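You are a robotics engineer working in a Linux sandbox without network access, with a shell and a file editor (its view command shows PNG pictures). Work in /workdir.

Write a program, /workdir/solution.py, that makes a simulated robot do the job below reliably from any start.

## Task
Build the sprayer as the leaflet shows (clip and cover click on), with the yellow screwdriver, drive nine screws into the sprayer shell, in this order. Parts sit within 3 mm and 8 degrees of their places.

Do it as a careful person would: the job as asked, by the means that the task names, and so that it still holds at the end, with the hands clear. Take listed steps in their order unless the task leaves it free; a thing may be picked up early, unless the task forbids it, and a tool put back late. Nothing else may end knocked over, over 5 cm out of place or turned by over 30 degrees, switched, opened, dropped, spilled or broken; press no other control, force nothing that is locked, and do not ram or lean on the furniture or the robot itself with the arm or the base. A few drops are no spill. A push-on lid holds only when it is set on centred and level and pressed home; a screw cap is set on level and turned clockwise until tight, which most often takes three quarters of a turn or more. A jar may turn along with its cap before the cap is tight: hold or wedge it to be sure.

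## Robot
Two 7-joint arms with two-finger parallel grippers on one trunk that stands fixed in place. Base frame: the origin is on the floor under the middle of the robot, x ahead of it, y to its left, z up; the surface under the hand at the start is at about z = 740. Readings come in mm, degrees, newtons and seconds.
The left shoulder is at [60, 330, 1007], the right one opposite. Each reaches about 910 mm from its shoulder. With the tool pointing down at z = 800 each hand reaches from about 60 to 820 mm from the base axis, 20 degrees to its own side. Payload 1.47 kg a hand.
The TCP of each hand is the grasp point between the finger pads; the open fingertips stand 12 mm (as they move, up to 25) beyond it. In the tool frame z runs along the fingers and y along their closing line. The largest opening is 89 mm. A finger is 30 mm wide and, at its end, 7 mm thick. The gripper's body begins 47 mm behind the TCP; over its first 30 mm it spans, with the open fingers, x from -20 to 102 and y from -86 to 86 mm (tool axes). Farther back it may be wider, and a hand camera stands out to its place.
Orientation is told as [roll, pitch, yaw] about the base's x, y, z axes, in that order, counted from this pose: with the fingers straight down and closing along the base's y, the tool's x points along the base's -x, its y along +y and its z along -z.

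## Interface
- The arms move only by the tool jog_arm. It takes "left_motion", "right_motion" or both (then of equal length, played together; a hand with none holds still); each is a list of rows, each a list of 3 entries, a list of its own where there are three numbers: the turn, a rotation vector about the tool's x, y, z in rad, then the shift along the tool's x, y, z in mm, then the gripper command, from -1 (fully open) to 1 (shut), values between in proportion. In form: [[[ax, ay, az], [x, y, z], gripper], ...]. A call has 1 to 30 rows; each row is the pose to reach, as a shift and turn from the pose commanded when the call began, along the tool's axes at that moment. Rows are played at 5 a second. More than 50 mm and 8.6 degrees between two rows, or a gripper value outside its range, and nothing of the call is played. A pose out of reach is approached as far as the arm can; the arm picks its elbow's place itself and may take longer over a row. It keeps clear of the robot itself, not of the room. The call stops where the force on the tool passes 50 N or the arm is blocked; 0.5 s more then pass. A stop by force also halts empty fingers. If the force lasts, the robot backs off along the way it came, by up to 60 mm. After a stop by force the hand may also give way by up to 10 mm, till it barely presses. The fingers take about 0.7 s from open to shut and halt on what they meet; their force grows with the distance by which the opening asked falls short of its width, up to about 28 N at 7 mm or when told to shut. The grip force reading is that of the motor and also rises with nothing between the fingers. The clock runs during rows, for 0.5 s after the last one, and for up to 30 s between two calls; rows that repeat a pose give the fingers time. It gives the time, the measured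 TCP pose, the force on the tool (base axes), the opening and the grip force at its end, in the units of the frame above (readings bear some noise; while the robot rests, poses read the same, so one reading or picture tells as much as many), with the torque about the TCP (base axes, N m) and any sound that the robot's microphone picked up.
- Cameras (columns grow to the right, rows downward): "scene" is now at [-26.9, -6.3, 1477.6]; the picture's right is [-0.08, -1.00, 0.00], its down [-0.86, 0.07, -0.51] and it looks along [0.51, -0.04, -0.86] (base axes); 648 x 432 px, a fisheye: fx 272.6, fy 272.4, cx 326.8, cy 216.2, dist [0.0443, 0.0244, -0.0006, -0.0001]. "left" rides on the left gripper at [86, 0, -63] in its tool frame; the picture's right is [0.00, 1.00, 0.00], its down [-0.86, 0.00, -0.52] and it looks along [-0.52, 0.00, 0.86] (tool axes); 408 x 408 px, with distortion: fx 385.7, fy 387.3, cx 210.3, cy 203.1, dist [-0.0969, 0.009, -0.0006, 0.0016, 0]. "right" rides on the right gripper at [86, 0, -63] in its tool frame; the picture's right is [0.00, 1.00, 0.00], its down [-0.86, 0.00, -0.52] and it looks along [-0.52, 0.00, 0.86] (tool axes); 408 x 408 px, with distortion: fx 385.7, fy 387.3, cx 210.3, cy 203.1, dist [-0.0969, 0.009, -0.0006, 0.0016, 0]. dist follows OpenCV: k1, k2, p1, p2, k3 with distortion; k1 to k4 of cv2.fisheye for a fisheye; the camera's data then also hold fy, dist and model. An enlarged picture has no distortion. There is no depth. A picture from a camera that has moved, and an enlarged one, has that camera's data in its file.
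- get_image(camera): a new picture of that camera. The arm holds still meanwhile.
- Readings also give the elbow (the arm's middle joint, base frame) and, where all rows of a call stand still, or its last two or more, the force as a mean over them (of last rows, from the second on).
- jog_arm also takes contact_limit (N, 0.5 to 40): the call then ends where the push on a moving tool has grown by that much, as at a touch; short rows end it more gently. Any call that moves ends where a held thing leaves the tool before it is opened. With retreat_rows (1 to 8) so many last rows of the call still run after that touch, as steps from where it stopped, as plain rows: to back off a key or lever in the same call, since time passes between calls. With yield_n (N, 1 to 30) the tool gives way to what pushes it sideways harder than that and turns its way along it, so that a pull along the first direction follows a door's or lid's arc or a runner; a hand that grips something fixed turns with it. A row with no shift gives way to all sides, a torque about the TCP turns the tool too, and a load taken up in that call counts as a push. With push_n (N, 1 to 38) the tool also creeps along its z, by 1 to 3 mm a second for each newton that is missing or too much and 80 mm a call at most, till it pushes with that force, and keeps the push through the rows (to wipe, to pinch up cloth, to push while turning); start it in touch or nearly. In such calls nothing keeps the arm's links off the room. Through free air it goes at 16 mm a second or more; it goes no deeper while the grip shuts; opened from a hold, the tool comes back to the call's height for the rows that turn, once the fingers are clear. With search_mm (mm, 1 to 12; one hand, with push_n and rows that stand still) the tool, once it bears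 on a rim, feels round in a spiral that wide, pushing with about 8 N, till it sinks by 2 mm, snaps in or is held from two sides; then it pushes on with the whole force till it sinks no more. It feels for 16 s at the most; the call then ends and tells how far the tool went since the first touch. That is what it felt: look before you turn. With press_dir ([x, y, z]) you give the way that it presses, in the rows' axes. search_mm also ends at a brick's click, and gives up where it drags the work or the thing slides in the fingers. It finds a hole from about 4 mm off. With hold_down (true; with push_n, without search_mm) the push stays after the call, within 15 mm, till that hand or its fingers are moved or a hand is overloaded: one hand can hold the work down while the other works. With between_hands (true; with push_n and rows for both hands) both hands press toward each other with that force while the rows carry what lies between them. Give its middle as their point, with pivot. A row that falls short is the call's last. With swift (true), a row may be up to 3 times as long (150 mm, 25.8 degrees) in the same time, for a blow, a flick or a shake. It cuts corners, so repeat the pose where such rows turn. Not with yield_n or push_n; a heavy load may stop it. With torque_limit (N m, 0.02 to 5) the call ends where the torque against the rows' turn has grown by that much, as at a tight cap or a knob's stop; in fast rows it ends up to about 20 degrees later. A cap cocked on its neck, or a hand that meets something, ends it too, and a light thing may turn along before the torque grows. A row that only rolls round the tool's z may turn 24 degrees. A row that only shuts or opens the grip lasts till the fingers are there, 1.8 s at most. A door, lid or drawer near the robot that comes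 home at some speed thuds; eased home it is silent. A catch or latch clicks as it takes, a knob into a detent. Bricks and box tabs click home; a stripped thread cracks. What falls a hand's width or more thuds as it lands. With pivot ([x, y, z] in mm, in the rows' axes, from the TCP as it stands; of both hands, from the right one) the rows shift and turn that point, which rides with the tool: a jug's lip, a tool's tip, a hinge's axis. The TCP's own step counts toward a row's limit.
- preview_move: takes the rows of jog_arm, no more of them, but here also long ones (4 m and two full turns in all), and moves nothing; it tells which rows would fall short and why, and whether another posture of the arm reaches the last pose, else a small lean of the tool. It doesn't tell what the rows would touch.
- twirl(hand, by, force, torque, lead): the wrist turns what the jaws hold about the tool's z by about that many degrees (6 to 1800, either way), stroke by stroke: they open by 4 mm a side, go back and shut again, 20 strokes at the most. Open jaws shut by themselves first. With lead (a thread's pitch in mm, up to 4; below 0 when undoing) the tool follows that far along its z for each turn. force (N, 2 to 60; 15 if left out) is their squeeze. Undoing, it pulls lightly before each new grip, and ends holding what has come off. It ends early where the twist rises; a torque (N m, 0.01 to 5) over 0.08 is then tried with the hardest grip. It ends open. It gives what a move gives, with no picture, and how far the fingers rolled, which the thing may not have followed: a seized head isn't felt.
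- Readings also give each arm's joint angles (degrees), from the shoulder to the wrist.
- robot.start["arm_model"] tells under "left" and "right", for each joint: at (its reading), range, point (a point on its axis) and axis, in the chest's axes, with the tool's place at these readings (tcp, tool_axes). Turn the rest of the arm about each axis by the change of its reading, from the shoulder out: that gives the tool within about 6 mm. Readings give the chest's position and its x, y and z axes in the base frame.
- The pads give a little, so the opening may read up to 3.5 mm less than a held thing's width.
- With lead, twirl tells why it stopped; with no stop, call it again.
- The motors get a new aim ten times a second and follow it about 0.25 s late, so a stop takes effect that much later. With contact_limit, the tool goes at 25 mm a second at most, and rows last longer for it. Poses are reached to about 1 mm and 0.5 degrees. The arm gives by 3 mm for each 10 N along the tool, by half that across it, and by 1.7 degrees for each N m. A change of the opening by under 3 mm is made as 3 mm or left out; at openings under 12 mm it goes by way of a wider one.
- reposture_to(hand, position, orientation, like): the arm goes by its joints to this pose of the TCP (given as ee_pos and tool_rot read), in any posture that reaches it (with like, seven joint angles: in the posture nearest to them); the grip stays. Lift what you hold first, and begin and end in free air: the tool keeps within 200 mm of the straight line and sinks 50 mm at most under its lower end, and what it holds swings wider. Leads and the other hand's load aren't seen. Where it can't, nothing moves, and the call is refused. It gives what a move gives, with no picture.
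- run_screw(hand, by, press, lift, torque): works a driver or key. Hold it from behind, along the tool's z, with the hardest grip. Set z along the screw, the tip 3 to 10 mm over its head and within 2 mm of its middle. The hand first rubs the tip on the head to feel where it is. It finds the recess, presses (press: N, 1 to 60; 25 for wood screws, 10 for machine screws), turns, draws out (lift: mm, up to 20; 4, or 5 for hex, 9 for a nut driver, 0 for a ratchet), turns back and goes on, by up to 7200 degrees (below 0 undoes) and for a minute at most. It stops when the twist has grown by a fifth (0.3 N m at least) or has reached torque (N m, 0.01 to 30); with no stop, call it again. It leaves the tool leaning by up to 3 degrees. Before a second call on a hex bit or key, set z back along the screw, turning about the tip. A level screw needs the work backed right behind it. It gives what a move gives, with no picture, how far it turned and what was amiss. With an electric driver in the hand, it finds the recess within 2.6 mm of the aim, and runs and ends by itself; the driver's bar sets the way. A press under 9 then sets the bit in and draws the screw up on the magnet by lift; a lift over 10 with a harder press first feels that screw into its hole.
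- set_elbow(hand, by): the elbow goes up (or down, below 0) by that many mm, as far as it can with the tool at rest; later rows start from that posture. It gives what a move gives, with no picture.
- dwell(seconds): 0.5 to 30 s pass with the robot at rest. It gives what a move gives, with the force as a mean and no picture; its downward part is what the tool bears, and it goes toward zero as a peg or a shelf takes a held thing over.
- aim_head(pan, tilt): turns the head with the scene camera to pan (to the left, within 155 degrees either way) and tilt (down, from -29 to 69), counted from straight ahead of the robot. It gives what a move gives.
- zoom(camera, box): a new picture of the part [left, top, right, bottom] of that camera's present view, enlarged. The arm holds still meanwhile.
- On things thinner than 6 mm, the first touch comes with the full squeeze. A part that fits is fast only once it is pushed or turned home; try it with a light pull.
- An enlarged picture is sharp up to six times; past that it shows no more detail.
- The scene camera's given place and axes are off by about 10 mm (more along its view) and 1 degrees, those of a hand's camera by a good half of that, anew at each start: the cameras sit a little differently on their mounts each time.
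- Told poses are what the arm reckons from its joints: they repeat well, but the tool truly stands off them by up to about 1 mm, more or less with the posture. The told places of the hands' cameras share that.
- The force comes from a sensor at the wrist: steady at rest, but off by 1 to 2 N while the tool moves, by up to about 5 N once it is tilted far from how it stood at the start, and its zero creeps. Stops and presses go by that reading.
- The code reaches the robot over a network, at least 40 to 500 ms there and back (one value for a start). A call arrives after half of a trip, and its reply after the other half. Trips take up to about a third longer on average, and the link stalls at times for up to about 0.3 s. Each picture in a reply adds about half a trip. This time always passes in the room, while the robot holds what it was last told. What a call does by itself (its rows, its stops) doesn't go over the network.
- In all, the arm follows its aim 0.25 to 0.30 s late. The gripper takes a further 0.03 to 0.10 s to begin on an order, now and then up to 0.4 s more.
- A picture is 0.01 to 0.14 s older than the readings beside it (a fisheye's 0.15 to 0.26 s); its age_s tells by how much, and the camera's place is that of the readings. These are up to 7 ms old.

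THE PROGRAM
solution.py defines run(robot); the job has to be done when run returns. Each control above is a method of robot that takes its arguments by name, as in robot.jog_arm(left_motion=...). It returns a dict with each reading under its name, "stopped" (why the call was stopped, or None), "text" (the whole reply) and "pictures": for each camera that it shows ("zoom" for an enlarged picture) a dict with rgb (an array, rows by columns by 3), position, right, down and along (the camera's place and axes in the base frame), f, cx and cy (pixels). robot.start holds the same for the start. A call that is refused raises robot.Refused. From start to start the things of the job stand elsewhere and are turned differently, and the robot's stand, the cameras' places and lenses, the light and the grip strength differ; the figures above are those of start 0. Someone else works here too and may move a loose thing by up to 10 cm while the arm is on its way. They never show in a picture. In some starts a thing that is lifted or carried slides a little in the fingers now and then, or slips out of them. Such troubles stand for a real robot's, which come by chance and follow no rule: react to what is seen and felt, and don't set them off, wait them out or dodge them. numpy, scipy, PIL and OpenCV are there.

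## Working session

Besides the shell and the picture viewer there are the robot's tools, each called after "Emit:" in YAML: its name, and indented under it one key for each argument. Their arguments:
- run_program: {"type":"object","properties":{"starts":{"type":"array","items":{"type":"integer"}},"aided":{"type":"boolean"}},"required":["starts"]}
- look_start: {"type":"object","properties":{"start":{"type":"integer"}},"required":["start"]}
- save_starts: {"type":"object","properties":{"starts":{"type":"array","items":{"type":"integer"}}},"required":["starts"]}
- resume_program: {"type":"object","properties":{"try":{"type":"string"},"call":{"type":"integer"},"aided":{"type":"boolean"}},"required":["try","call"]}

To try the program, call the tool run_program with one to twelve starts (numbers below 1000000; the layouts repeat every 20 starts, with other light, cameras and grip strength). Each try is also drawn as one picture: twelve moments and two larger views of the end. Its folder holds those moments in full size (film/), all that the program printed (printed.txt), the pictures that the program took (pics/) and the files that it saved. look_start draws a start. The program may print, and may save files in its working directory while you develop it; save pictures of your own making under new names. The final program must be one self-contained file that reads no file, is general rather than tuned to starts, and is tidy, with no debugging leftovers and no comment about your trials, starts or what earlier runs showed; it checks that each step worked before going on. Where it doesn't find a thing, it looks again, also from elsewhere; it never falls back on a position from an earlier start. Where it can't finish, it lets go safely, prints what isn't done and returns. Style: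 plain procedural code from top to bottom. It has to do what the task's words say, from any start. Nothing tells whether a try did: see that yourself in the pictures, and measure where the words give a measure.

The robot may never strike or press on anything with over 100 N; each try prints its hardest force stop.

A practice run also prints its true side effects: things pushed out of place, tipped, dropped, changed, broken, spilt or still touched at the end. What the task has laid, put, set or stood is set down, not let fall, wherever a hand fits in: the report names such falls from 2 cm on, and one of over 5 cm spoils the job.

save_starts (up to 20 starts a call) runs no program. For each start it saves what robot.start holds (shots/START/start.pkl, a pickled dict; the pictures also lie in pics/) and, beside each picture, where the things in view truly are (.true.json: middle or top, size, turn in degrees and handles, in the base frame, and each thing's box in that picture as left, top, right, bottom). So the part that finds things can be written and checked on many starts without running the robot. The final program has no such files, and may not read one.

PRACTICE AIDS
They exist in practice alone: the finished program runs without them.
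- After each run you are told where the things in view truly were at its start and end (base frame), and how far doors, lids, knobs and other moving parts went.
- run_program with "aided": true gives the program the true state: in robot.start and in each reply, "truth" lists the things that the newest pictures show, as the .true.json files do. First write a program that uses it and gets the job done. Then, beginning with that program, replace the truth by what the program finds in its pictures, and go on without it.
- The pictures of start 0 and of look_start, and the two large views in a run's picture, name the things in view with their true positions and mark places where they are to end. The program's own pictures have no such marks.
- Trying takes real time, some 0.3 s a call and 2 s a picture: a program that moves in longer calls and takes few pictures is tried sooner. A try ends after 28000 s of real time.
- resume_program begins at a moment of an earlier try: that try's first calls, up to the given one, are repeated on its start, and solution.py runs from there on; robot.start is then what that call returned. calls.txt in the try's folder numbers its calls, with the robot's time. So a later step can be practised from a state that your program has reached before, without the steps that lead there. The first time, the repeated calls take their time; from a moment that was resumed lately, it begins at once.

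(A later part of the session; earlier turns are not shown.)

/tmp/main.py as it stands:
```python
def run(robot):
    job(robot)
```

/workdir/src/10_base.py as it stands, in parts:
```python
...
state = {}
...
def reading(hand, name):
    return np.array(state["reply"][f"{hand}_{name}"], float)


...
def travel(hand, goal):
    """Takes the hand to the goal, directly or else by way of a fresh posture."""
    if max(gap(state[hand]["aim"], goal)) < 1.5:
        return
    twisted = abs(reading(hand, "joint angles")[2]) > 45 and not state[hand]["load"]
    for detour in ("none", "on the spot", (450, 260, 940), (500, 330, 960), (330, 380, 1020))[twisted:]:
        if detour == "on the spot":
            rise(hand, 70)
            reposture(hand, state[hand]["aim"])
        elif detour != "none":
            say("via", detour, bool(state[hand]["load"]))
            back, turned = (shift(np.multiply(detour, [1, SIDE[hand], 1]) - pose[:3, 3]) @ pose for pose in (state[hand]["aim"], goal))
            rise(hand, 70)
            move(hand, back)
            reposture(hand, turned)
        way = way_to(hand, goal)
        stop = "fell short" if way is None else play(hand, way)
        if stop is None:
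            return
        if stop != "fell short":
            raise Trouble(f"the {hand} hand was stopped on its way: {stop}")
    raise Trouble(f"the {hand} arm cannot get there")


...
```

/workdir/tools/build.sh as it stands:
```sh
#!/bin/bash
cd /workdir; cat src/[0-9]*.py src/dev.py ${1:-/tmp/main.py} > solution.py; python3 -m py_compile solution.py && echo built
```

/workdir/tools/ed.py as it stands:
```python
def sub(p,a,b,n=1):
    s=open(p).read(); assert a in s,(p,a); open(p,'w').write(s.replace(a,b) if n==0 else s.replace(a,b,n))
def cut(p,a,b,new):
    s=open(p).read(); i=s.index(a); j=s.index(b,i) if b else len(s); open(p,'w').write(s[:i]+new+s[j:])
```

```bash
cd /workdir && sed -n 1,290p src/70_steps.py
```

```text
# ---------------------------------------------------------------- looking closely

def close_view(hand, name, point):
    return keep(look(hand, point, span(name) * 1.25 + 36), name)


def viewpoints(hand, point, distance, tilts):
    """Tool poses from which the hand's camera looks at a point, the camera's poses, and their costs."""
    poses = np.array([viewpoint(hand, point, distance + extra, yaw, tilt)
                      for extra in (0, 90) for tilt in tilts for yaw in range(0, 360, 20)])
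    ease = postures(hand, poses)[1]
    room = headroom(poses, np.vstack([body_points(89), finger_points(20, 89)[::9] + [0, 0, 25]]))
    sights = poses @ state[hand]["mount"]
    far = np.linalg.norm(sights[:, :3, 3] - point, axis=1) / distance
    return poses, sights, np.where((ease > 0.05) & (room > 10), 3 * (far - 1) + (1 - ease) ** 2, np.inf)


def best_pair(hand, poses, sights, costs):
    """Two of the viewpoints with a good angle between them and little turning of the wrist: their cost and their indices."""
    apart = np.degrees(np.arccos(np.clip(sights[:, :3, 2] @ sights[:, :3, 2].T, -1, 1)))
    roll = postures(hand, poses)[0][:, 6]
    pairs = (costs + np.abs(roll - reading(hand, "joint angles")[6]) / 500)[:, None] + costs + np.abs(roll[:, None] - roll) / 500
    pairs += 5 * ramp(apart, 55, 0)
    return pairs.min(), list(np.unravel_index(pairs.argmin(), pairs.shape))


def visit(point, distance, hand=None):
    """Takes a camera to two sides of a point in turn and yields its hand: the given one if it gets there well."""
    options = {}
    for each in HANDS:
        poses, sights, costs = viewpoints(each, point, distance, (31, 15, 0, -12, -24))
        cost, pair = best_pair(each, poses, sights, costs + ramp(sights[:, 2, 2], -0.7, -0.5))
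        options[each] = cost, poses[pair]
    hand = min(HANDS, key=lambda each: options[each][0] - 2 * (each == hand))
    if not np.isfinite(options[hand][0]):
        raise Trouble("no camera can get near the place")
    park(other(hand))
    for place in options[hand][1]:
        travel(hand, place)
        yield hand


def views_of(name, point, hand=None):
    return [close_view(each, name, point) for each in visit(point, max(200, 1.45 * span(name)), hand)]


def look_down(point, distance, field):
    """A picture of a point from straight above, or from as near to that as a hand gets."""
    options = []
    for hand in HANDS:
        poses, sights, costs = viewpoints(hand, point, distance, (31, 15, 0))
        costs += np.abs(postures(hand, poses)[0][:, 6] - reading(hand, "joint angles")[6]) / 200 + 20 * np.hypot(*sights[:, :2, 2].T)
        options.append((costs.min() + gap(tool(hand), shift(point))[0] / 300, hand, poses[costs.argmin()]))
    cost, hand, pose = min(options, key=lambda option: option[0])
    if not np.isfinite(cost):
        raise Trouble("no camera can get above the place")
    park(other(hand))
    set_opening(hand, 89)
    travel(hand, pose)
    return keep(look(hand, point, field), "down")


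def settle(name, pose, views, freedom=(4, 4, 8, 4, 4, 2)):
    """Fits a thing that is near the given pose. Returns the merit, 2 at the very best, and the pose."""
    if name == "cover":
        pose, count = fit_wells(pose, views, np.array(freedom, float))
        return min(count / (2.5 * len(views)), 2), pose
    return merit_of(name, pose, views, freedom, WIDE[1:])


def grounded(name, pose):
    """The pose with the thing set exactly on the bench or in its cradle, where it is within the error of the pictures from there."""
    for lie in LIES[name]:
        flat = shift(pose[:3, 3]) @ swing(pose[:3, :3] @ lie[2, :3], Z) @ shift(-pose[:3, 3]) @ pose
        flat = resting(name, flat, pose[:3, 3], support_level(pose[:3, 3]) + 2 * (name in state["cradled"]))
        if gap(flat, pose)[0] < 1.1 and gap(flat, pose)[1] < 2.5:
            return flat
    return pose


def fit_near(name, believed, views):
    """The merit and the pose of a thing that lies about where it is believed to, but perhaps quite differently."""
    point, reach = believed[:3, 3], max(15, 0.25 * span(name))
    fits = [settle(name, believed, views)]
    if name == "cover":
        fits += [settle(name, raised(believed, up), views, (15, 15, 8, 15, 15, 15)) for up in (0, 25, 50) if fits[0][0] < 2]
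        return ranked(fits)[0]
    fits.append(settle(name, search(name, views[0], point, 10, [believed], neighbours(name, believed))[0][1], views))
    if name not in state["cradled"] and (name != "driver" or ranked(fits)[0][0] < 1.4):
        fits.append(best_fit(name, views, point, reach, LIES[name]))
    if ranked(fits)[0][0] < (1.3 if name in state["cradled"] else 1.65):
        merit, pose = tumbled_fit(name, views, point, reach + 5)
        say("   tumbled", merit, "against", ranked(fits)[0][0])
        fits.append((merit - 0.05, pose))
    return ranked(fits)[0]


def inspect(name):
    """Finds out exactly how a thing lies, where it is believed to be or close by. Returns whether it is there."""
    for _ in range(2):
        believed = state["things"][name]
        views = views_of(name, believed[:3, 3])
        merit, pose = fit_near(name, believed, views)
        say("inspect", name, views[0]["camera"], merit, pose[:3, 3], ypr_(pose), "moved", np.array(gap(believed, pose)), "ground", np.array(gap(pose, grounded(name, pose))), truth_of(name))
        views[0]["fit"], views[0]["believed"], views[0]["things"], views[0]["truth"] = pose, believed, dict(state["things"]), TRUTH.get(NAMES.get(name))
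        if merit > 0.9:
            state["things"][name] = grounded(name, pose)
        if merit < 0.9 or gap(believed, pose)[0] < 10:
            break
    return merit > 1.1


def places_about(name, near):
    """Rough poses of a thing that was lost at a point, from a look straight down."""
    view, chart = look_down(near * [1, 1, 0] + [0, 0, TABLE], 380, 400), widened(heights(near, 260, 2), 4)
    if name == "cover":
        return cover_places([view], 9)
    points = [point for point, _ in colour_spots(name, [view]) if height_at(chart, point) < TABLE + 75][:6]
    points = [on_level(view, project(view, point), min(height_at(chart, point), TABLE + 40) + 5) for point in points]
    say("  spots", name, np.array(points), "near", near)
    return [shift(point) for point in sorted(points, key=lambda point: np.linalg.norm((point - near)[:2]) > 50 + span(name))]


def guesses(name, near):
    """Yields poses at which to look for a thing: about where it last was, then all over the bench."""
    for _ in range(2):
        if near is not None:
            yield from places_about(name, near)
        yield from places_of(name, survey(), near)


def locate(name):
    """Makes sure how a thing lies, wherever it has got to."""
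    things = state["things"]
    if name in things and inspect(name):
        return
    if name in state["cradled"]:
        before = things.get(name)
        take_stock()
        if name in things and (before is None or gap(before, things[name])[0] > 5) and inspect(name):
            return
        state["cradled"].discard(name)
    if name in things:
        state["lost"][name] = things.pop(name)[:3, 3]
    for pose in guesses(name, state["lost"].get(name)):
        things[name] = pose
        if inspect(name):
            return
        del things[name]
    raise Trouble(f"the {name} was not found")


def refit_shell(hand=None):
    """The shell has some play in its nest: finds out again just where it is."""
    pose = state["things"]["shell"]
    sightings = [sight_bosses(look_at_bosses(each, pose), pose) for each in visit(pose[:3, 3], 280, hand)]
    if all(sightings):
        state["things"]["shell"] = adjust(sightings[0][0][0]["camera"], sightings, pose, [1e-4, 1e-4, 0.02, 3, 3, 0.01], 1e-3)
    say(" refit shell", [len(s) for s in sightings], state["things"]["shell"][:3, 3] - pose[:3, 3], gap(pose, state["things"]["shell"])[1])


# ---------------------------------------------------------------- the load between the fingers

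def load_pose(hand):
    return tool(hand) @ inverse(state[hand]["load"]["hold"])


def holds_on(hand):
    width = state[hand]["load"]["width"]
    return reading(hand, "gripper_width") > width - min(4, 0.6 * width)


def check_grip(hand):
    if not holds_on(hand):
        raise Trouble(f"the {state[hand]['load']['name']} has slipped out of the fingers")


def held_as(hand, name, pose):
    """The hold on a thing that lay at the pose, once the pads have centred it and laid themselves flat on it."""
    hold = inverse(pose) @ tool(hand)
    axis = max((axis for axis, _ in GRIPS[name]), key=lambda axis: abs(axis @ hold[:3, 1]))
    middle = np.array(HANDLES[name][1]) if name in HANDLES else np.zeros(3)
    tips = apply(hold, [0, 0, 20])
    hold = shift(tips) @ swing(hold[:3, 1], axis * np.sign(axis @ hold[:3, 1])) @ shift(-tips) @ hold
    return shift(axis * (axis @ (middle - tips))) @ hold


def glance(hand):
    """Fits the load in the hand's own camera. Returns by how many mm it has moved there since the last glance."""
    load = state[hand]["load"]
    shape, before = SHAPES[load["name"]], load.get("seen", inverse(load["hold"]))
    view = close_view(hand, load["name"], apply(tool(hand), before[:3, 3]))
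    fitted, share = refine(shape, tool(hand) @ before, [view], np.array([1, 5, 1, 2, 0.5, 2]), axes=tool(hand))
    pixels = [project(view, apply(pose, corners_of(shape))) for pose in (tool(hand) @ before, fitted)]
    moved = np.linalg.norm(pixels[1] - pixels[0], axis=1).max() / scale_at(view, fitted[:3, 3])
    say("   glance", load["name"], "moved", moved, "share", share, load.get("share"), (inverse(tool(hand)) @ fitted)[:3, 3] - before[:3, 3], "w", reading(hand, "gripper_width"))
    view["fit"], view["hold"] = fitted, load["hold"]
    lost_sight = share < load.get("share", 0.85) - 0.25
    load.update(seen=inverse(tool(hand)) @ fitted, share=share)
    return np.inf if lost_sight else moved


def arm_balls(pose, elbow):
    """Balls about a gripper, its camera and its forearm, as rows of middle and radius."""
    middles = np.vstack([apply(pose, [[0, 0, 0], [0, 0, -60], [90, 0, -80], [0, 0, -130], [0, 0, -210]]),
                         np.linspace(apply(pose, [0, 0, -290]), elbow, 5)])
    return np.column_stack([middles, [50, 75, 35, 65, 60] + [65] * 5])


def watch_views(hand, points, field):
    """Pictures of points of a hand's load from two sides, by the other hand; none where that can't get near."""
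    watcher, shape, pose = other(hand), SHAPES[state[hand]["load"]["name"]], load_pose(hand)
    poses, sights, costs = viewpoints(watcher, points.mean(0), max(230, 1.2 * field), (0, -12, -24, -36))
    corners = apply(pose, corners_of(shape))
    busy = np.vstack([arm_balls(tool(hand), reading(hand, "elbow")), np.column_stack([corners, np.full(len(corners), 15)])])
    hiders = gripper_at(tool(hand), reading(hand, "gripper_width")) + [(shape, pose)] * (state[hand]["load"]["name"] == "driver")
    elbow = np.array(state["arm_model"][watcher]["point"][0]) + state["chest"] + [60, 0, 280]
    for k in np.nonzero(np.isfinite(costs))[0]:
        balls = np.vstack([arm_balls(blend(poses[k], parking(watcher), share), elbow) for share in (0, 0.15, 0.3, 0.5)])
        apart = (np.linalg.norm(balls[:, None, :3] - busy[:, :3], axis=2) - balls[:, 3:] - busy[:, 3]).min()
        hidden = np.mean(cast(hiders, sights[k, :3, 3], points - sights[k, :3, 3])[0] < 0.985)
        costs[k] += np.inf if apart < 20 or hidden > 0.8 else ramp(apart, 70, 20) + 4 * hidden
    set_opening(watcher, 89)
    views = {}
    for _ in range(12):
        cost, pair = best_pair(watcher, poses, sights, costs)
        waiting = [k for k in pair if k not in views]
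        if not np.isfinite(cost) or not waiting:
            break
        way = clear_way_to(watcher, poses[waiting[0]])
        if way is None or play(watcher, way):
            say("   watcher blocked", way is None)
            costs[waiting[0]] = np.inf
        else:
            views[waiting[0]] = keep(look(watcher, points.mean(0), field), "watch " + state[hand]["load"]["name"])
        park(watcher)
    say("   watch cost", cost, len(views))
    return list(views.values())


def measure_hold(hand):
    """Lets the other hand's camera measure how the load is held, and corrects the hold where it has slid."""
    load = state[hand]["load"]
    name, pose = load["name"], load_pose(hand)
    shape = SHAPES[name]
    points = np.outer([NOSE, 80, 70, 60], X) if name == "driver" else WELLS if name == "cover" else corners_of(shape)
    views = watch_views(hand, apply(pose, points), 120 if name == "driver" else span(name) * 1.25 + 30)
    check_grip(hand)
    if not views:
        return
    starts = [tool(hand) @ shift(x, 0, 15 + z) @ turn(Y, angle) @ shift(0, 0, -15) @ inverse(load["hold"]) for x, z, angle in (
        (0, 0, 0), (0, 4, 0), (4, 0, 0), (-4, 0, 0), *((0, 0, side * angle * 30 / span(name)) for angle in (12, 24) for side in (-1, 1)))]
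    if name == "cover":
        fits = [(fitted, count / 8) for fitted, count in (fit_wells(start, views, np.full(6, 4.0)) for start in starts)]
    else:
        fits = [refine(shape, start, views, np.array([2, 12, 2, 5, 1.5, 5]), axes=tool(hand)) for start in starts]
    fitted, share = max(fits, key=lambda pair: pair[1] - 0.005 * sum(gap(pair[0], pose)))
    slid = np.linalg.norm(apply(fitted, points) - apply(pose, points), axis=1).mean()
    say("   watch", name, share, "slid", slid, (apply(fitted, points[0] * (name == "driver")) - apply(pose, points[0] * (name == "driver"))) @ tool(hand)[:3, :3], np.degrees(rotation_vector(inverse(tool(hand)) @ fitted @ load["hold"])), np.array([s for _, s in fits]), truth_of(name), pose[:3, 3], fitted[:3, 3])
    if share > 0.6:
        load["hold"] = inverse(blend(pose, fitted, np.interp(slid, [0.8, 2], [0.3, 1]))) @ tool(hand)


# ---------------------------------------------------------------- picking and placing

def lower(hand, goal, limit, step=5):
    """Lets the hand down towards a goal until something pushes back. Returns how far above the goal it stays."""
    stop = move(hand, goal, step=step, contact_limit=limit)
    say("   lower", limit, bool(stop), "off", tool(hand)[:3, 3] - goal[:3, 3], "F", reading(hand, "wrist_force"))
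    return tool(hand)[2, 3] - goal[2, 3]


def lift(hand, by):
    if move(hand, raised(state[hand]["aim"], by), step=15) not in (None, "fell short"):
        raise Trouble(f"the {hand} hand was stopped as it rose")


def pick(name, carry):
    hand, hold, pose = carry["hand"], carry["hold"], state["things"][name]
    park(other(hand))
    set_opening(hand, opened(carry["width"], 3.5))
    travel(hand, raised(pose @ hold, 90 if name == "cover" else 40))
    view = close_view(hand, name, pose[:3, 3])
    merit, seen = settle(name, pose, [view], (0.01, 0.01, 1, 2, 2, 0.01))
    seen = shift(seen[:3, 3] - pose[:3, 3]) @ pose
    say("  hover", merit, seen[:3, 3] - pose[:3, 3], gap(seen, pose)[1])
    if merit < 0.7 or gap(seen, pose)[0] > 2.5:
        raise Trouble(f"the {name} has moved")
```

```bash
cd /workdir && sed -n 290,520p src/70_steps.py; cat src/dev.py
```

```text
        raise Trouble(f"the {name} has moved")
    home_in(hand, raised(seen @ hold, 20))
    extra = 4 * (name in SLABS and carry["width"] > 5)
    if lower(hand, raised(seen @ hold, -extra), 5) > 1.7 + extra:
        raise Trouble(f"the fingers met something beside the {name}")
    width = set_opening(hand, 0)
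    say("  width", width, carry["width"], reading(hand, "grip_force"), reading(hand, "wrist_force"))
    if not carry["width"] - min(2.5, 0.6 * carry["width"]) < width < carry["width"] + 1.5:
        raise Trouble(f"the fingers missed the {name}")
    state[hand]["load"] = {"name": name, "hold": held_as(hand, name, seen), "width": carry["width"], "from": seen}
    state[hand]["load"]["sure"] = name not in HANDLES and glance(hand) < 1.8
    del state["things"][name]
    state["cradled"].discard(name)
    lift(hand, 25)


def release(hand):
    load = state[hand]["load"]
    state["things"][load["name"]] = load_pose(hand)
    state[hand]["load"] = None
    set_opening(hand, opened(load["width"], 2.5))
    lift(hand, 40)


# Where to aim, try by try, with something that has to find its way in.
AROUND = [np.zeros(3)] * 2 + [radius * np.array([np.cos(angle), np.sin(angle), 0])
                              for radius in (0.9, 1.8) for angle in np.radians([0, 180, 60, 240, 120, 300])]


def place(hand, goal, snug, drop=0):
    """Sets the load down at a goal. Where that is snug and the load lands on an edge, measures the hold and feels around."""
    load = state[hand]["load"]
    name = load["name"]
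    for attempt, offset in enumerate(AROUND):
        if attempt in (0, 1, 8):
            travel(hand, raised(goal @ load["hold"], 40))
            check_grip(hand)
            if attempt or name == "cover" or glance(hand) > 1.1 or not load["sure"]:
                measure_hold(hand)
        target = shift(offset) @ raised(goal @ load["hold"], drop)
        home_in(hand, raised(target, 24))
        below = 3 if snug else 10
        high = lower(hand, raised(target, -below), 7 if snug and name not in HANDLES else 3.5) - below
        check_grip(hand)
        say("   placed", name, attempt, high, load_pose(hand)[:3, 3] - goal[:3, 3])
        if high < (3 if name in PRESS_POINTS else 1.6) or attempt > 1 and not snug:
            release(hand)
            return
        lift(hand, 24 - high)
    raise Trouble(f"the {name} does not go down into its place")


def let_go(hand):
    """Frees a hand of its load: puts it back where it came from, or failing that sets it down where it is."""
    load = state[hand]["load"]
    try:
        play(hand, [state[hand]["aim"]] * 2)
        check_grip(hand)
        place(hand, load["from"], False)
    except Trouble as trouble:
        say("  let go:", trouble)
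        if state[hand]["load"] and holds_on(hand):
            lower(hand, raised(state[hand]["aim"], TABLE - load_pose(hand)[2, 3]), 4)
            release(hand)
        elif state[hand]["load"]:
            state["lost"][load["name"]] = load_pose(hand)[:3, 3]
            state[hand]["load"] = None


def recover():
    """Gets both hands empty and clear after a step has gone wrong."""
    for hand in sorted(HANDS, key=lambda hand: bool(state[hand]["load"])):
        if state[hand]["load"]:
            let_go(hand)
        if state[hand]["grip"] == 1:
            set_opening(hand, opened(float(reading(hand, "gripper_width")), 2.5))
        rise(hand, 30)
        park(hand)


def press(name, point, force):
    """Presses straight down on a point of a thing with shut fingers."""
    target = apply(state["things"][name], point)
    poses = np.array([shift(target) @ pointing_down(yaw) @ shift(0, 0, -tip_reach(0)) for yaw in range(0, 360, 30)])
    costs = np.array([reach_costs(hand, poses) + room_costs(name, poses) for hand in HANDS])
    side, k = np.unravel_index(costs.argmin(), costs.shape)
    hand = HANDS[side]
    park(other(hand))
    set_opening(hand, 0)
    travel(hand, raised(poses[k], 20))
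    home_in(hand, raised(poses[k], 10))
    say("   touch", lower(hand, raised(poses[k], -5), 4) - 5)
    say("   pressed", lower(hand, raised(poses[k], -20), force, 1) - 20)
    lift(hand, 40)


def click_on(name):
    """Presses a part until its catch is heard."""
    for force, point in zip((30, 38, 38), PRESS_POINTS[name]):
        if "snap" not in state["heard"]:
            press(name, point, force)
    if "snap" not in state["heard"]:
        raise Trouble(f"the {name} does not click")


def sits(name, hand=None):
    """Looks whether a part is in its seat. Where it shows beside that, its pose is noted."""
    seat = min(seats_of(name), key=lambda seat: gap(seat, state["things"][name])[1])
    views = views_of(name, seat[:3, 3], hand)
    merit, pose = settle(name, seat, views, (4, 4, 4, 3, 3, 3))
    distance, angle = gap(seat, pose)
    say(" seated", name, views[0]["camera"], merit, apply(inverse(state["things"]["shell"]), pose[:3, 3]) - SEATS[name], ypr_(inverse(seat) @ pose))
    there = merit > 1 and distance < 2.5 and angle < 7
    state["things"][name] = seat if there or merit <= 1 else pose
    return there


def persist(step, *arguments):
    """Repeats a step until it says that it is done, getting the hands clear whenever it runs into trouble."""
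    last = None
    for _ in range(10):
        try:
            if step(*arguments):
                return
        except (Trouble, state["robot"].Refused) as trouble:
            say("TROUBLE", trouble, state["reply"]["t"])
            last = trouble
            recover()
    raise Trouble(last or "it did not come out right")


def fit_part(name):
    """Takes a part one carry further. Returns whether it is then in its seat."""
    locate(name)
    if not any(gap(seat, state["things"][name])[0] < 2.5 and gap(seat, state["things"][name])[1] < 6 for seat in seats_of(name)):
        carry = plan(name)
        hand = carry["hand"]
        say(" plan", name, hand, carry["final"], carry["cost"], carry["width"], carry["drop"], "hold", carry["hold"][:3, 3], carry["hold"][:3, 2],
            "tool z", (state["things"][name] @ carry["hold"])[:3, 2], "goal", carry["goal"][:3, 3], carry["goal"][2, :3])
        pick(name, carry)
        state["heard"] = ""
        place(hand, carry["goal"], carry["final"] or name in SLABS, carry["drop"])
        if not carry["final"] or not sits(name, hand):
            return False
    if name in PRESS_POINTS:
        click_on(name)
        return sits(name)
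    return True


# ---------------------------------------------------------------- the screws

def has_screw(well):
    """Looks straight down a well: a screw's head shows as a disc in a dark ring, an empty well darkens to its middle."""
    mouth = apply(state["things"]["cover"], WELLS[well])
    view = look_down(mouth, 180, 25)
    view["mouth"] = mouth
    spots = find_wells(view, mouth)
    if not len(spots):
        raise Trouble("a well of the cover was not made out")
    middle = spots[np.linalg.norm(spots - project(view, mouth), axis=1).argmin()]
    rows, columns = np.indices(view["rgb"].shape[:2])
    image, contrasts = grey(view), []
    for across in np.arange(-0.6, 0.61, 0.2):
        for down in np.arange(-0.6, 0.61, 0.2):
            out = np.hypot((columns - middle[0]) / scale_at(view, mouth) - across, (rows - middle[1]) / scale_at(view, mouth) - down)
            contrasts.append(1 - image[(out > 2.5) & (out < 2.75)].mean() / image[(out > 1.6) & (out < 2.1)].mean())
    say("  screw contrast", well, max(contrasts))
    return max(contrasts) > 0.2


def drive_screw(hand, well, yaw):
    """Finds a well with the driver's nose and pushes until the screw is in."""
    load = state[hand]["load"]
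    for attempt, offset in enumerate(AROUND):
        if attempt in (0, 1, 8):
            travel(hand, over_well(well, yaw, 15) @ load["hold"])
            check_grip(hand)
            if attempt or not load["sure"] or glance(hand) > 2:
                measure_hold(hand)
                glance(hand)
                load["sure"] = True
        mouth = shift(1.4 * offset) @ over_well(well, yaw, 0) @ load["hold"]
        home_in(hand, raised(mouth, 5))
        depth = 14 - lower(hand, raised(mouth, -14), 4, 3)
        check_grip(hand)
        say("  well", well, attempt, "depth", depth)
        if depth > 5.5:
            play(hand, [state[hand]["aim"]] * 9, push_n=12, press_dir=(-tool(hand)[2, :3]).tolist())
            say("  pushed", tool(hand)[:3, 3] - mouth[:3, 3], reading(hand, "wrist_force"))
            lift(hand, 32)
            load["hold"] = inverse(over_well(well, yaw, 0)) @ mouth
            return
        lift(hand, 7)
    raise Trouble("the driver does not find its way into a well")


def level_over_cover(hand, yaw):
    """Brings the driver level over the cover if the arm can, so that it is upright only well away from the bench's edge."""
    pose = shift(apply(state["things"]["cover"], [0, 20, 45])) @ turn(Z, yaw) @ state[hand]["load"]["hold"]
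    say("  level", way_to(hand, pose) is not None)
    if postures(hand, pose)[1][0] > 0.1 and way_to(hand, pose) is not None:
        travel(hand, pose)


def drive_screws():
    """Drives the screws that are still missing and lays the driver back. Returns whether there was nothing left to do."""
    wells = [well for well in WELL_ORDER if not has_screw(well)]
    locate("driver")
    start = state["things"]["driver"]
    home = state.setdefault("home", start)
    if not wells and gap(start, home)[0] < 25 and gap(start, home)[1] < 15:
        return True
    carry = plan_driver(start, home, bool(wells))
    if carry is None:
        wells, carry = [], plan_driver(start, home, False)
    if carry is None:
        raise Trouble("there is no way to grasp the driver")
    hand = carry["hand"]
    state["things"]["driver"] = carry["start"]
    say(" plan driver", hand, carry["cost"], carry["yaw"], carry["hold"][:3, 3], carry["hold"][:3, 2])
    pick("driver", carry)
    if wells:
        level_over_cover(hand, carry["yaw"])
        for well in wells:
            drive_screw(hand, well, carry["yaw"])
        level_over_cover(hand, carry["yaw"])
    place(hand, carry["goal"], False)
    state["things"]["driver"] = home
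    return False


import pickle, time
LOG = []
OUT = open('out.txt', 'w', buffering=1)
NAMES={'motor':'pump motor','head':'pump head','clip':'orange motor clip','filter':'line filter','green':'green circuit board','jet':'brass jet','lamp':'blue lamp board','black':'black contact','red':'red contact','cell':'sprayer cell','switch':'teal micro switch','driver':'yellow screwdriver','cover':'sprayer cover','shell':'sprayer shell'}
def say(*a):
    print(*[np.round(x, 2).tolist() if isinstance(x, (np.ndarray, float, np.floating)) else x for x in a], file=OUT)
def keep(view, tag):
    for t in state["reply"].get('truth') or []: TRUTH[t['name']] = t
    view['tag'] = tag; LOG.append(view); return view
def dump():
    pickle.dump(LOG, open('log.pkl', 'wb'))
def keep_state():
    LOG.append({'tag': 'state', 'state': {k: v for k, v in state.items() if k not in ('robot', 'grasps')}})
TRUTH = {}
def truth_of(name):
    t = TRUTH.get(NAMES.get(name))
    return ("TRUE", t.get("centre"), t.get("yaw"), t.get("tilt")) if t else ""
def ypr_(p): return Rotation.from_matrix(p[:3,:3]).as_euler('ZYX',degrees=True)
COUNT, KEYS = [0], set()
CHAOS = {"calls": 0}
def checkpoint(tag):
    say("CHECKPOINT", tag, COUNT[0], state["reply"]["t"])
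    pickle.dump({k: v for k, v in state.items() if k not in ('robot', 'grasps')}, open('cp_%s.pkl' % tag, 'wb'))
def restore(robot, path):
    state.update(pickle.load(open(path, 'rb')), robot=robot, grasps={})
def job(robot, resume=None):
    try:
        if resume:
            restore(robot, resume)
        else:
            begin(robot)
            calibrate()
            take_stock()
        for name in SEATS:
            if name in state["done"]: continue
            checkpoint(name)
            say("=====", name, state["reply"]["t"], time.process_time())
            if name == "cover":
                for part in list(state["done"]):
                    if not sits(part):
                        say("RECHECK", part)
                        persist(fit_part, part)
            if name in ("filter", "cover"):
                refit_shell("right")
            persist(fit_part, name)
            state["done"].append(name)
        checkpoint("screws")
        persist(drive_screws)
        for h in HANDS: park(h)
        say("DONE", state["reply"]["t"], time.process_time())
    except Trouble as trouble:
        import traceback
        say("FAILED", trouble, traceback.format_exc())
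    finally:
        keep_state(); dump()
```

Emit:
run_program:
  starts: [0,2,4,5,6]

```text
start 0: the program crashed; ended at 0 s after 0 calls; force stops 0; side effects: none; picture: runs/026_start0/film.png
truly, at the start (base frame, mm): pump motor middle [628.0, 226.0, 760.0], turned -107.0 degrees; pump head middle [517.0, 357.0, 753.0], turned 29.0 degrees; green circuit board middle [612.0, 91.0, 763.0], turned -96.0 degrees; line filter middle [562.0, 233.0, 758.0], turned -107.0 degrees; brass jet middle [554.0, 162.0, 755.0], turned 85.0 degrees; blue lamp board middle [547.0, 94.0, 761.0], turned -96.0 degrees; red contact middle [509.0, 192.0, 762.0], turned -96.0 degrees; black contact middle [459.0, 197.0, 762.0], turned -96.0 degrees; sprayer cell middle [489.0, 250.0, 757.0], turned -96.0 degrees; teal micro switch middle [400.0, -25.0, 750.0], turned 58.0 degrees; orange motor clip middle [373.0, 224.0, 746.0], turned 131.0 degrees; sprayer cover middle [447.0, -427.0, 753.0], turned -128.0 degrees; yellow screwdriver middle [699.0, -346.0, 757.0], turned -75.0 degrees; sprayer shell middle [553.0, -100.0, 771.0], turned -90.0 degrees; grey parts board middle [544.0, 166.0, 749.0], turned -96.0 degrees; leaflet middle [819.0, 9.0, 873.0], turned -79.0 degrees
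truly, at the end (base frame, mm): pump motor middle [628.0, 226.0, 760.0], turned -107.0 degrees; pump head middle [517.0, 357.0, 753.0], turned 29.0 degrees; green circuit board middle [612.0, 91.0, 763.0], turned -96.0 degrees; line filter middle [562.0, 233.0, 758.0], turned -107.0 degrees; brass jet middle [554.0, 162.0, 755.0], turned 85.0 degrees; blue lamp board middle [547.0, 94.0, 761.0], turned -96.0 degrees; red contact middle [509.0, 192.0, 762.0], turned -96.0 degrees; black contact middle [459.0, 197.0, 762.0], turned -96.0 degrees; sprayer cell middle [489.0, 250.0, 757.0], turned -96.0 degrees; teal micro switch middle [400.0, -25.0, 750.0], turned 58.0 degrees; orange motor clip middle [373.0, 224.0, 746.0], turned 131.0 degrees; sprayer cover middle [447.0, -427.0, 753.0], turned -128.0 degrees; yellow screwdriver middle [699.0, -346.0, 757.0], turned -75.0 degrees; sprayer shell middle [553.0, -100.0, 771.0], turned -90.0 degrees; grey parts board middle [544.0, 166.0, 749.0], turned -96.0 degrees; leaflet middle [819.0, 9.0, 873.0], turned -79.0 degrees
Traceback (most recent call last):
  File "solution.py", line 2101, in run
    job(robot)
    ~~~^^^^^^^
  File "solution.py", line 2075, in job
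    begin(robot)
    ~~~~~^^^^^^^
  File "solution.py", line 422, in begin
    park(hand)
    ~~~~^^^^^^
  File "solution.py", line 334, in park
    travel(hand, parking(hand))
    ~~~~~~^^^^^^^^^^^^^^^^^^^^^
  File "solution.py", line 310, in travel
    for detour in ("none", "on the spot", (450, 260, 940), (500, 330, 960), (330, 380, 1020))[twisted:]:
                  ~~~~~~~~~~~~~~~~~~~~~~~~~~~~~~~~~~~~~~~~~~~~~~~~~~~~~~~~~~~~~~~~~~~~~~~~~~~^^^^^^^^^^
TypeError: slice indices must be integers or None or have an __index__ method

start 2: the program crashed; ended at 5 s after 2 calls; force stops 0; side effects: none; picture: runs/026_start2/film.png
truly, at the start (base frame, mm): pump motor middle [619.0, 350.0, 760.0], turned -111.0 degrees; pump head middle [478.0, 285.0, 759.0], turned -44.0 degrees; green circuit board middle [579.0, 220.0, 763.0], turned -106.0 degrees; line filter middle [555.0, 369.0, 758.0], turned -111.0 degrees; brass jet middle [535.0, 301.0, 755.0], turned 74.0 degrees; blue lamp board middle [516.0, 234.0, 761.0], turned -106.0 degrees; red contact middle [496.0, 338.0, 762.0], turned -106.0 degrees; black contact middle [448.0, 352.0, 762.0], turned -106.0 degrees; sprayer cell middle [487.0, 399.0, 757.0], turned -106.0 degrees; teal micro switch middle [303.0, 1.0, 750.0], turned 156.0 degrees; orange motor clip middle [686.0, 46.0, 746.0], turned -121.0 degrees; sprayer cover middle [462.0, -274.0, 753.0], turned -131.0 degrees; yellow screwdriver middle [727.0, -186.0, 757.0], turned 41.0 degrees; sprayer shell middle [503.0, 0.0, 771.0], turned -90.0 degrees; grey parts board middle [526.0, 307.0, 749.0], turned -106.0 degrees; leaflet middle [822.0, 164.0, 873.0], turned -89.0 degrees
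truly, at the end (base frame, mm): pump motor middle [619.0, 350.0, 760.0], turned -111.0 degrees; pump head middle [478.0, 285.0, 759.0], turned -44.0 degrees; green circuit board middle [579.0, 220.0, 763.0], turned -106.0 degrees; line filter middle [555.0, 369.0, 758.0], turned -111.0 degrees; brass jet middle [535.0, 301.0, 755.0], turned 74.0 degrees; blue lamp board middle [516.0, 234.0, 761.0], turned -106.0 degrees; red contact middle [496.0, 338.0, 762.0], turned -106.0 degrees; black contact middle [448.0, 352.0, 762.0], turned -106.0 degrees; sprayer cell middle [487.0, 399.0, 757.0], turned -106.0 degrees; teal micro switch middle [303.0, 1.0, 750.0], turned 156.0 degrees; orange motor clip middle [686.0, 46.0, 746.0], turned -121.0 degrees; sprayer cover middle [462.0, -274.0, 753.0], turned -131.0 degrees; yellow screwdriver middle [727.0, -186.0, 757.0], turned 41.0 degrees; sprayer shell middle [503.0, 0.0, 771.0], turned -90.0 degrees; grey parts board middle [526.0, 307.0, 749.0], turned -106.0 degrees
Traceback (most recent call last):
  File "solution.py", line 2101, in run
    job(robot)
    ~~~^^^^^^^
  File "solution.py", line 2075, in job
    begin(robot)
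    ~~~~~^^^^^^^
  File "solution.py", line 422, in begin
    park(hand)
    ~~~~^^^^^^
  File "solution.py", line 334, in park
    travel(hand, parking(hand))
    ~~~~~~^^^^^^^^^^^^^^^^^^^^^
  File "solution.py", line 310, in travel
    for detour in ("none", "on the spot", (450, 260, 940), (500, 330, 960), (330, 380, 1020))[twisted:]:
                  ~~~~~~~~~~~~~~~~~~~~~~~~~~~~~~~~~~~~~~~~~~~~~~~~~~~~~~~~~~~~~~~~~~~~~~~~~~~^^^^^^^^^^
TypeError: slice indices must be integers or None or have an __index__ method

start 4: the program crashed; ended at 0 s after 0 calls; force stops 0; side effects: none; picture: runs/026_start4/film.png
truly, at the start (base frame, mm): pump motor middle [595.0, 175.0, 760.0], turned -102.0 degrees; pump head middle [402.0, 109.0, 759.0], turned 88.0 degrees; green circuit board middle [559.0, 43.0, 763.0], turned -105.0 degrees; line filter middle [530.0, 191.0, 758.0], turned -102.0 degrees; brass jet middle [512.0, 123.0, 755.0], turned 75.0 degrees; blue lamp board middle [495.0, 56.0, 761.0], turned -105.0 degrees; red contact middle [472.0, 159.0, 762.0], turned -105.0 degrees; black contact middle [424.0, 172.0, 762.0], turned -105.0 degrees; sprayer cell middle [461.0, 220.0, 757.0], turned -105.0 degrees; orange motor clip middle [360.0, -56.0, 746.0], turned -6.0 degrees; sprayer cover middle [461.0, -555.0, 753.0], turned -119.0 degrees; yellow screwdriver middle [369.0, -208.0, 763.0], turned -99.0 degrees; sprayer shell middle [503.0, -200.0, 771.0], turned -90.0 degrees; grey parts board middle [503.0, 128.0, 749.0], turned -105.0 degrees
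truly, at the end (base frame, mm): pump motor middle [595.0, 175.0, 760.0], turned -102.0 degrees; pump head middle [402.0, 109.0, 759.0], turned 88.0 degrees; green circuit board middle [559.0, 43.0, 763.0], turned -105.0 degrees; line filter middle [530.0, 191.0, 758.0], turned -102.0 degrees; brass jet middle [512.0, 123.0, 755.0], turned 75.0 degrees; blue lamp board middle [495.0, 56.0, 761.0], turned -105.0 degrees; red contact middle [472.0, 159.0, 762.0], turned -105.0 degrees; black contact middle [424.0, 172.0, 762.0], turned -105.0 degrees; sprayer cell middle [461.0, 220.0, 757.0], turned -105.0 degrees; orange motor clip middle [360.0, -56.0, 746.0], turned -6.0 degrees; sprayer cover middle [461.0, -555.0, 753.0], turned -119.0 degrees; yellow screwdriver middle [369.0, -208.0, 763.0], turned -99.0 degrees; sprayer shell middle [503.0, -200.0, 771.0], turned -90.0 degrees; grey parts board middle [503.0, 128.0, 749.0], turned -105.0 degrees
Traceback (most recent call last):
  File "solution.py", line 2101, in run
    job(robot)
    ~~~^^^^^^^
  File "solution.py", line 2075, in job
    begin(robot)
    ~~~~~^^^^^^^
  File "solution.py", line 422, in begin
    park(hand)
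    ~~~~^^^^^^
  File "solution.py", line 334, in park
    travel(hand, parking(hand))
    ~~~~~~^^^^^^^^^^^^^^^^^^^^^
  File "solution.py", line 310, in travel
    for detour in ("none", "on the spot", (450, 260, 940), (500, 330, 960), (330, 380, 1020))[twisted:]:
                  ~~~~~~~~~~~~~~~~~~~~~~~~~~~~~~~~~~~~~~~~~~~~~~~~~~~~~~~~~~~~~~~~~~~~~~~~~~~^^^^^^^^^^
TypeError: slice indices must be integers or None or have an __index__ method

start 5: the program crashed; ended at 0 s after 0 calls; force stops 0; side effects: none; picture: runs/026_start5/film.png
truly, at the start (base frame, mm): pump motor middle [560.0, 246.0, 760.0], turned -102.0 degrees; pump head middle [345.0, -142.0, 753.0], turned -61.0 degrees; green circuit board middle [556.0, 110.0, 763.0], turned -91.0 degrees; line filter middle [493.0, 247.0, 758.0], turned -102.0 degrees; brass jet middle [492.0, 176.0, 755.0], turned 90.0 degrees; blue lamp board middle [491.0, 107.0, 761.0], turned -91.0 degrees; red contact middle [445.0, 202.0, 762.0], turned -91.0 degrees; black contact middle [395.0, 203.0, 762.0], turned -91.0 degrees; sprayer cell middle [420.0, 259.0, 757.0], turned -91.0 degrees; teal micro switch middle [520.0, 346.0, 750.0], turned 57.0 degrees; orange motor clip middle [724.0, 124.0, 746.0], turned 31.0 degrees; sprayer cover middle [467.0, -398.0, 753.0], turned 61.0 degrees; yellow screwdriver middle [715.0, -334.0, 757.0], turned -26.0 degrees; sprayer shell middle [503.0, -100.0, 771.0], turned -90.0 degrees; grey parts board middle [482.0, 180.0, 749.0], turned -91.0 degrees; leaflet middle [862.0, 34.0, 873.0], turned -89.0 degrees
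truly, at the end (base frame, mm): pump motor middle [560.0, 246.0, 760.0], turned -102.0 degrees; pump head middle [345.0, -142.0, 753.0], turned -61.0 degrees; green circuit board middle [556.0, 110.0, 763.0], turned -91.0 degrees; line filter middle [493.0, 247.0, 758.0], turned -102.0 degrees; brass jet middle [492.0, 176.0, 755.0], turned 90.0 degrees; blue lamp board middle [491.0, 107.0, 761.0], turned -91.0 degrees; red contact middle [445.0, 202.0, 762.0], turned -91.0 degrees; black contact middle [395.0, 203.0, 762.0], turned -91.0 degrees; sprayer cell middle [420.0, 259.0, 757.0], turned -91.0 degrees; teal micro switch middle [520.0, 346.0, 750.0], turned 57.0 degrees; orange motor clip middle [724.0, 124.0, 746.0], turned 31.0 degrees; sprayer cover middle [467.0, -398.0, 753.0], turned 61.0 degrees; yellow screwdriver middle [715.0, -334.0, 757.0], turned -26.0 degrees; sprayer shell middle [503.0, -100.0, 771.0], turned -90.0 degrees; grey parts board middle [482.0, 180.0, 749.0], turned -91.0 degrees; leaflet middle [862.0, 34.0, 873.0], turned -89.0 degrees
Traceback (most recent call last):
  File "solution.py", line 2101, in run
    job(robot)
    ~~~^^^^^^^
  File "solution.py", line 2075, in job
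    begin(robot)
    ~~~~~^^^^^^^
  File "solution.py", line 422, in begin
    park(hand)
    ~~~~^^^^^^
  File "solution.py", line 334, in park
    travel(hand, parking(hand))
    ~~~~~~^^^^^^^^^^^^^^^^^^^^^
  File "solution.py", line 310, in travel
    for detour in ("none", "on the spot", (450, 260, 940), (500, 330, 960), (330, 380, 1020))[twisted:]:
                  ~~~~~~~~~~~~~~~~~~~~~~~~~~~~~~~~~~~~~~~~~~~~~~~~~~~~~~~~~~~~~~~~~~~~~~~~~~~^^^^^^^^^^
TypeError: slice indices must be integers or None or have an __index__ method

start 6: the program crashed; ended at 0 s after 0 calls; force stops 0; side effects: none; picture: runs/026_start6/film.png
truly, at the start (base frame, mm): pump motor middle [589.0, 219.0, 760.0], turned -89.0 degrees; pump head middle [559.0, 36.0, 759.0], turned -75.0 degrees; green circuit board middle [621.0, 87.0, 763.0], turned -75.0 degrees; line filter middle [524.0, 202.0, 758.0], turned -89.0 degrees; brass jet middle [542.0, 134.0, 755.0], turned 105.0 degrees; blue lamp board middle [559.0, 67.0, 761.0], turned -75.0 degrees; red contact middle [489.0, 146.0, 762.0], turned -75.0 degrees; black contact middle [441.0, 133.0, 762.0], turned -75.0 degrees; sprayer cell middle [450.0, 193.0, 757.0], turned -75.0 degrees; teal micro switch middle [709.0, 0.0, 750.0], turned -128.0 degrees; orange motor clip middle [699.0, -85.0, 746.0], turned -26.0 degrees; sprayer cover middle [485.0, -540.0, 753.0], turned -81.0 degrees; yellow screwdriver middle [725.0, -263.0, 757.0], turned 49.0 degrees; sprayer shell middle [553.0, -150.0, 771.0], turned -90.0 degrees; grey parts board middle [531.0, 134.0, 749.0], turned -75.0 degrees
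truly, at the end (base frame, mm): pump motor middle [589.0, 219.0, 760.0], turned -89.0 degrees; pump head middle [559.0, 36.0, 759.0], turned -75.0 degrees; green circuit board middle [621.0, 87.0, 763.0], turned -75.0 degrees; line filter middle [524.0, 202.0, 758.0], turned -89.0 degrees; brass jet middle [542.0, 134.0, 755.0], turned 105.0 degrees; blue lamp board middle [559.0, 67.0, 761.0], turned -75.0 degrees; red contact middle [489.0, 146.0, 762.0], turned -75.0 degrees; black contact middle [441.0, 133.0, 762.0], turned -75.0 degrees; sprayer cell middle [450.0, 193.0, 757.0], turned -75.0 degrees; teal micro switch middle [709.0, 0.0, 750.0], turned -128.0 degrees; orange motor clip middle [699.0, -85.0, 746.0], turned -26.0 degrees; sprayer cover middle [485.0, -540.0, 753.0], turned -81.0 degrees; yellow screwdriver middle [725.0, -263.0, 757.0], turned 49.0 degrees; sprayer shell middle [553.0, -150.0, 771.0], turned -90.0 degrees; grey parts board middle [531.0, 134.0, 749.0], turned -75.0 degrees
Traceback (most recent call last):
  File "solution.py", line 2101, in run
    job(robot)
    ~~~^^^^^^^
  File "solution.py", line 2075, in job
    begin(robot)
    ~~~~~^^^^^^^
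  File "solution.py", line 422, in begin
    park(hand)
    ~~~~^^^^^^
  File "solution.py", line 334, in park
    travel(hand, parking(hand))
    ~~~~~~^^^^^^^^^^^^^^^^^^^^^
  File "solution.py", line 310, in travel
    for detour in ("none", "on the spot", (450, 260, 940), (500, 330, 960), (330, 380, 1020))[twisted:]:
                  ~~~~~~~~~~~~~~~~~~~~~~~~~~~~~~~~~~~~~~~~~~~~~~~~~~~~~~~~~~~~~~~~~~~~~~~~~~~^^^^^^^^^^
TypeError: slice indices must be integers or None or have an __index__ method
```

```bash
cd /workdir && python - <<'E'
exec(open('/workdir/tools/ed.py').read())
sub('src/10_base.py','''    twisted = abs(reading(hand, "joint angles")[2]) > 45 and not state[hand]["load"]''','''    twisted = int(abs(reading(hand, "joint angles")[2]) > 45 and not state[hand]["load"])''')
E
tools/build.sh; python -m pyflakes solution.py 2>/dev/null | head; python -c "import pyflakes" 
```

```text
builtTraceback (most recent call last):
  File "<string>", line 1, in <module>
    import pyflakes
ModuleNotFoundError: No module named 'pyflakes'
```

Emit:
run_program:
  starts: [0]

```text
start 0: the program ran to its end; ended at 1055 s after 678 calls; force stops 0; side effects: none; picture: runs/027_start0/film.png
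truly, at the start (base frame, mm): pump motor middle [628.0, 226.0, 760.0], turned -107.0 degrees; pump head middle [517.0, 357.0, 753.0], turned 29.0 degrees; green circuit board middle [612.0, 91.0, 763.0], turned -96.0 degrees; line filter middle [562.0, 233.0, 758.0], turned -107.0 degrees; brass jet middle [554.0, 162.0, 755.0], turned 85.0 degrees; blue lamp board middle [547.0, 94.0, 761.0], turned -96.0 degrees; red contact middle [509.0, 192.0, 762.0], turned -96.0 degrees; black contact middle [459.0, 197.0, 762.0], turned -96.0 degrees; sprayer cell middle [489.0, 250.0, 757.0], turned -96.0 degrees; teal micro switch middle [400.0, -25.0, 750.0], turned 58.0 degrees; orange motor clip middle [373.0, 224.0, 746.0], turned 131.0 degrees; sprayer cover middle [447.0, -427.0, 753.0], turned -128.0 degrees; yellow screwdriver middle [699.0, -346.0, 757.0], turned -75.0 degrees; sprayer shell middle [553.0, -100.0, 771.0], turned -90.0 degrees; grey parts board middle [544.0, 166.0, 749.0], turned -96.0 degrees; leaflet middle [819.0, 9.0, 873.0], turned -79.0 degrees
truly, at the end (base frame, mm): pump motor middle [613.0, -23.0, 778.0], turned -83.0 degrees; pump head middle [613.0, -59.0, 778.0], turned -90.0 degrees; green circuit board middle [611.0, -98.0, 777.0], turned -90.0 degrees; line filter middle [612.0, -139.0, 778.0], turned 0.0 degrees; brass jet middle [612.0, -184.0, 778.0], turned -1.0 degrees; blue lamp board middle [612.0, -190.0, 781.0], turned -90.0 degrees; red contact middle [559.0, -25.0, 777.0], turned -90.0 degrees; black contact middle [487.0, -24.0, 777.0], turned -90.0 degrees; sprayer cell middle [524.0, -25.0, 780.0], turned -90.0 degrees; orange motor clip middle [613.0, -23.0, 784.0], turned -89.0 degrees; sprayer cover middle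 [553.0, -100.0, 791.0], turned -90.0 degrees; yellow screwdriver middle [700.0, -345.0, 757.0], turned -76.0 degrees; sprayer shell middle [553.0, -100.0, 771.0], turned -90.0 degrees
```

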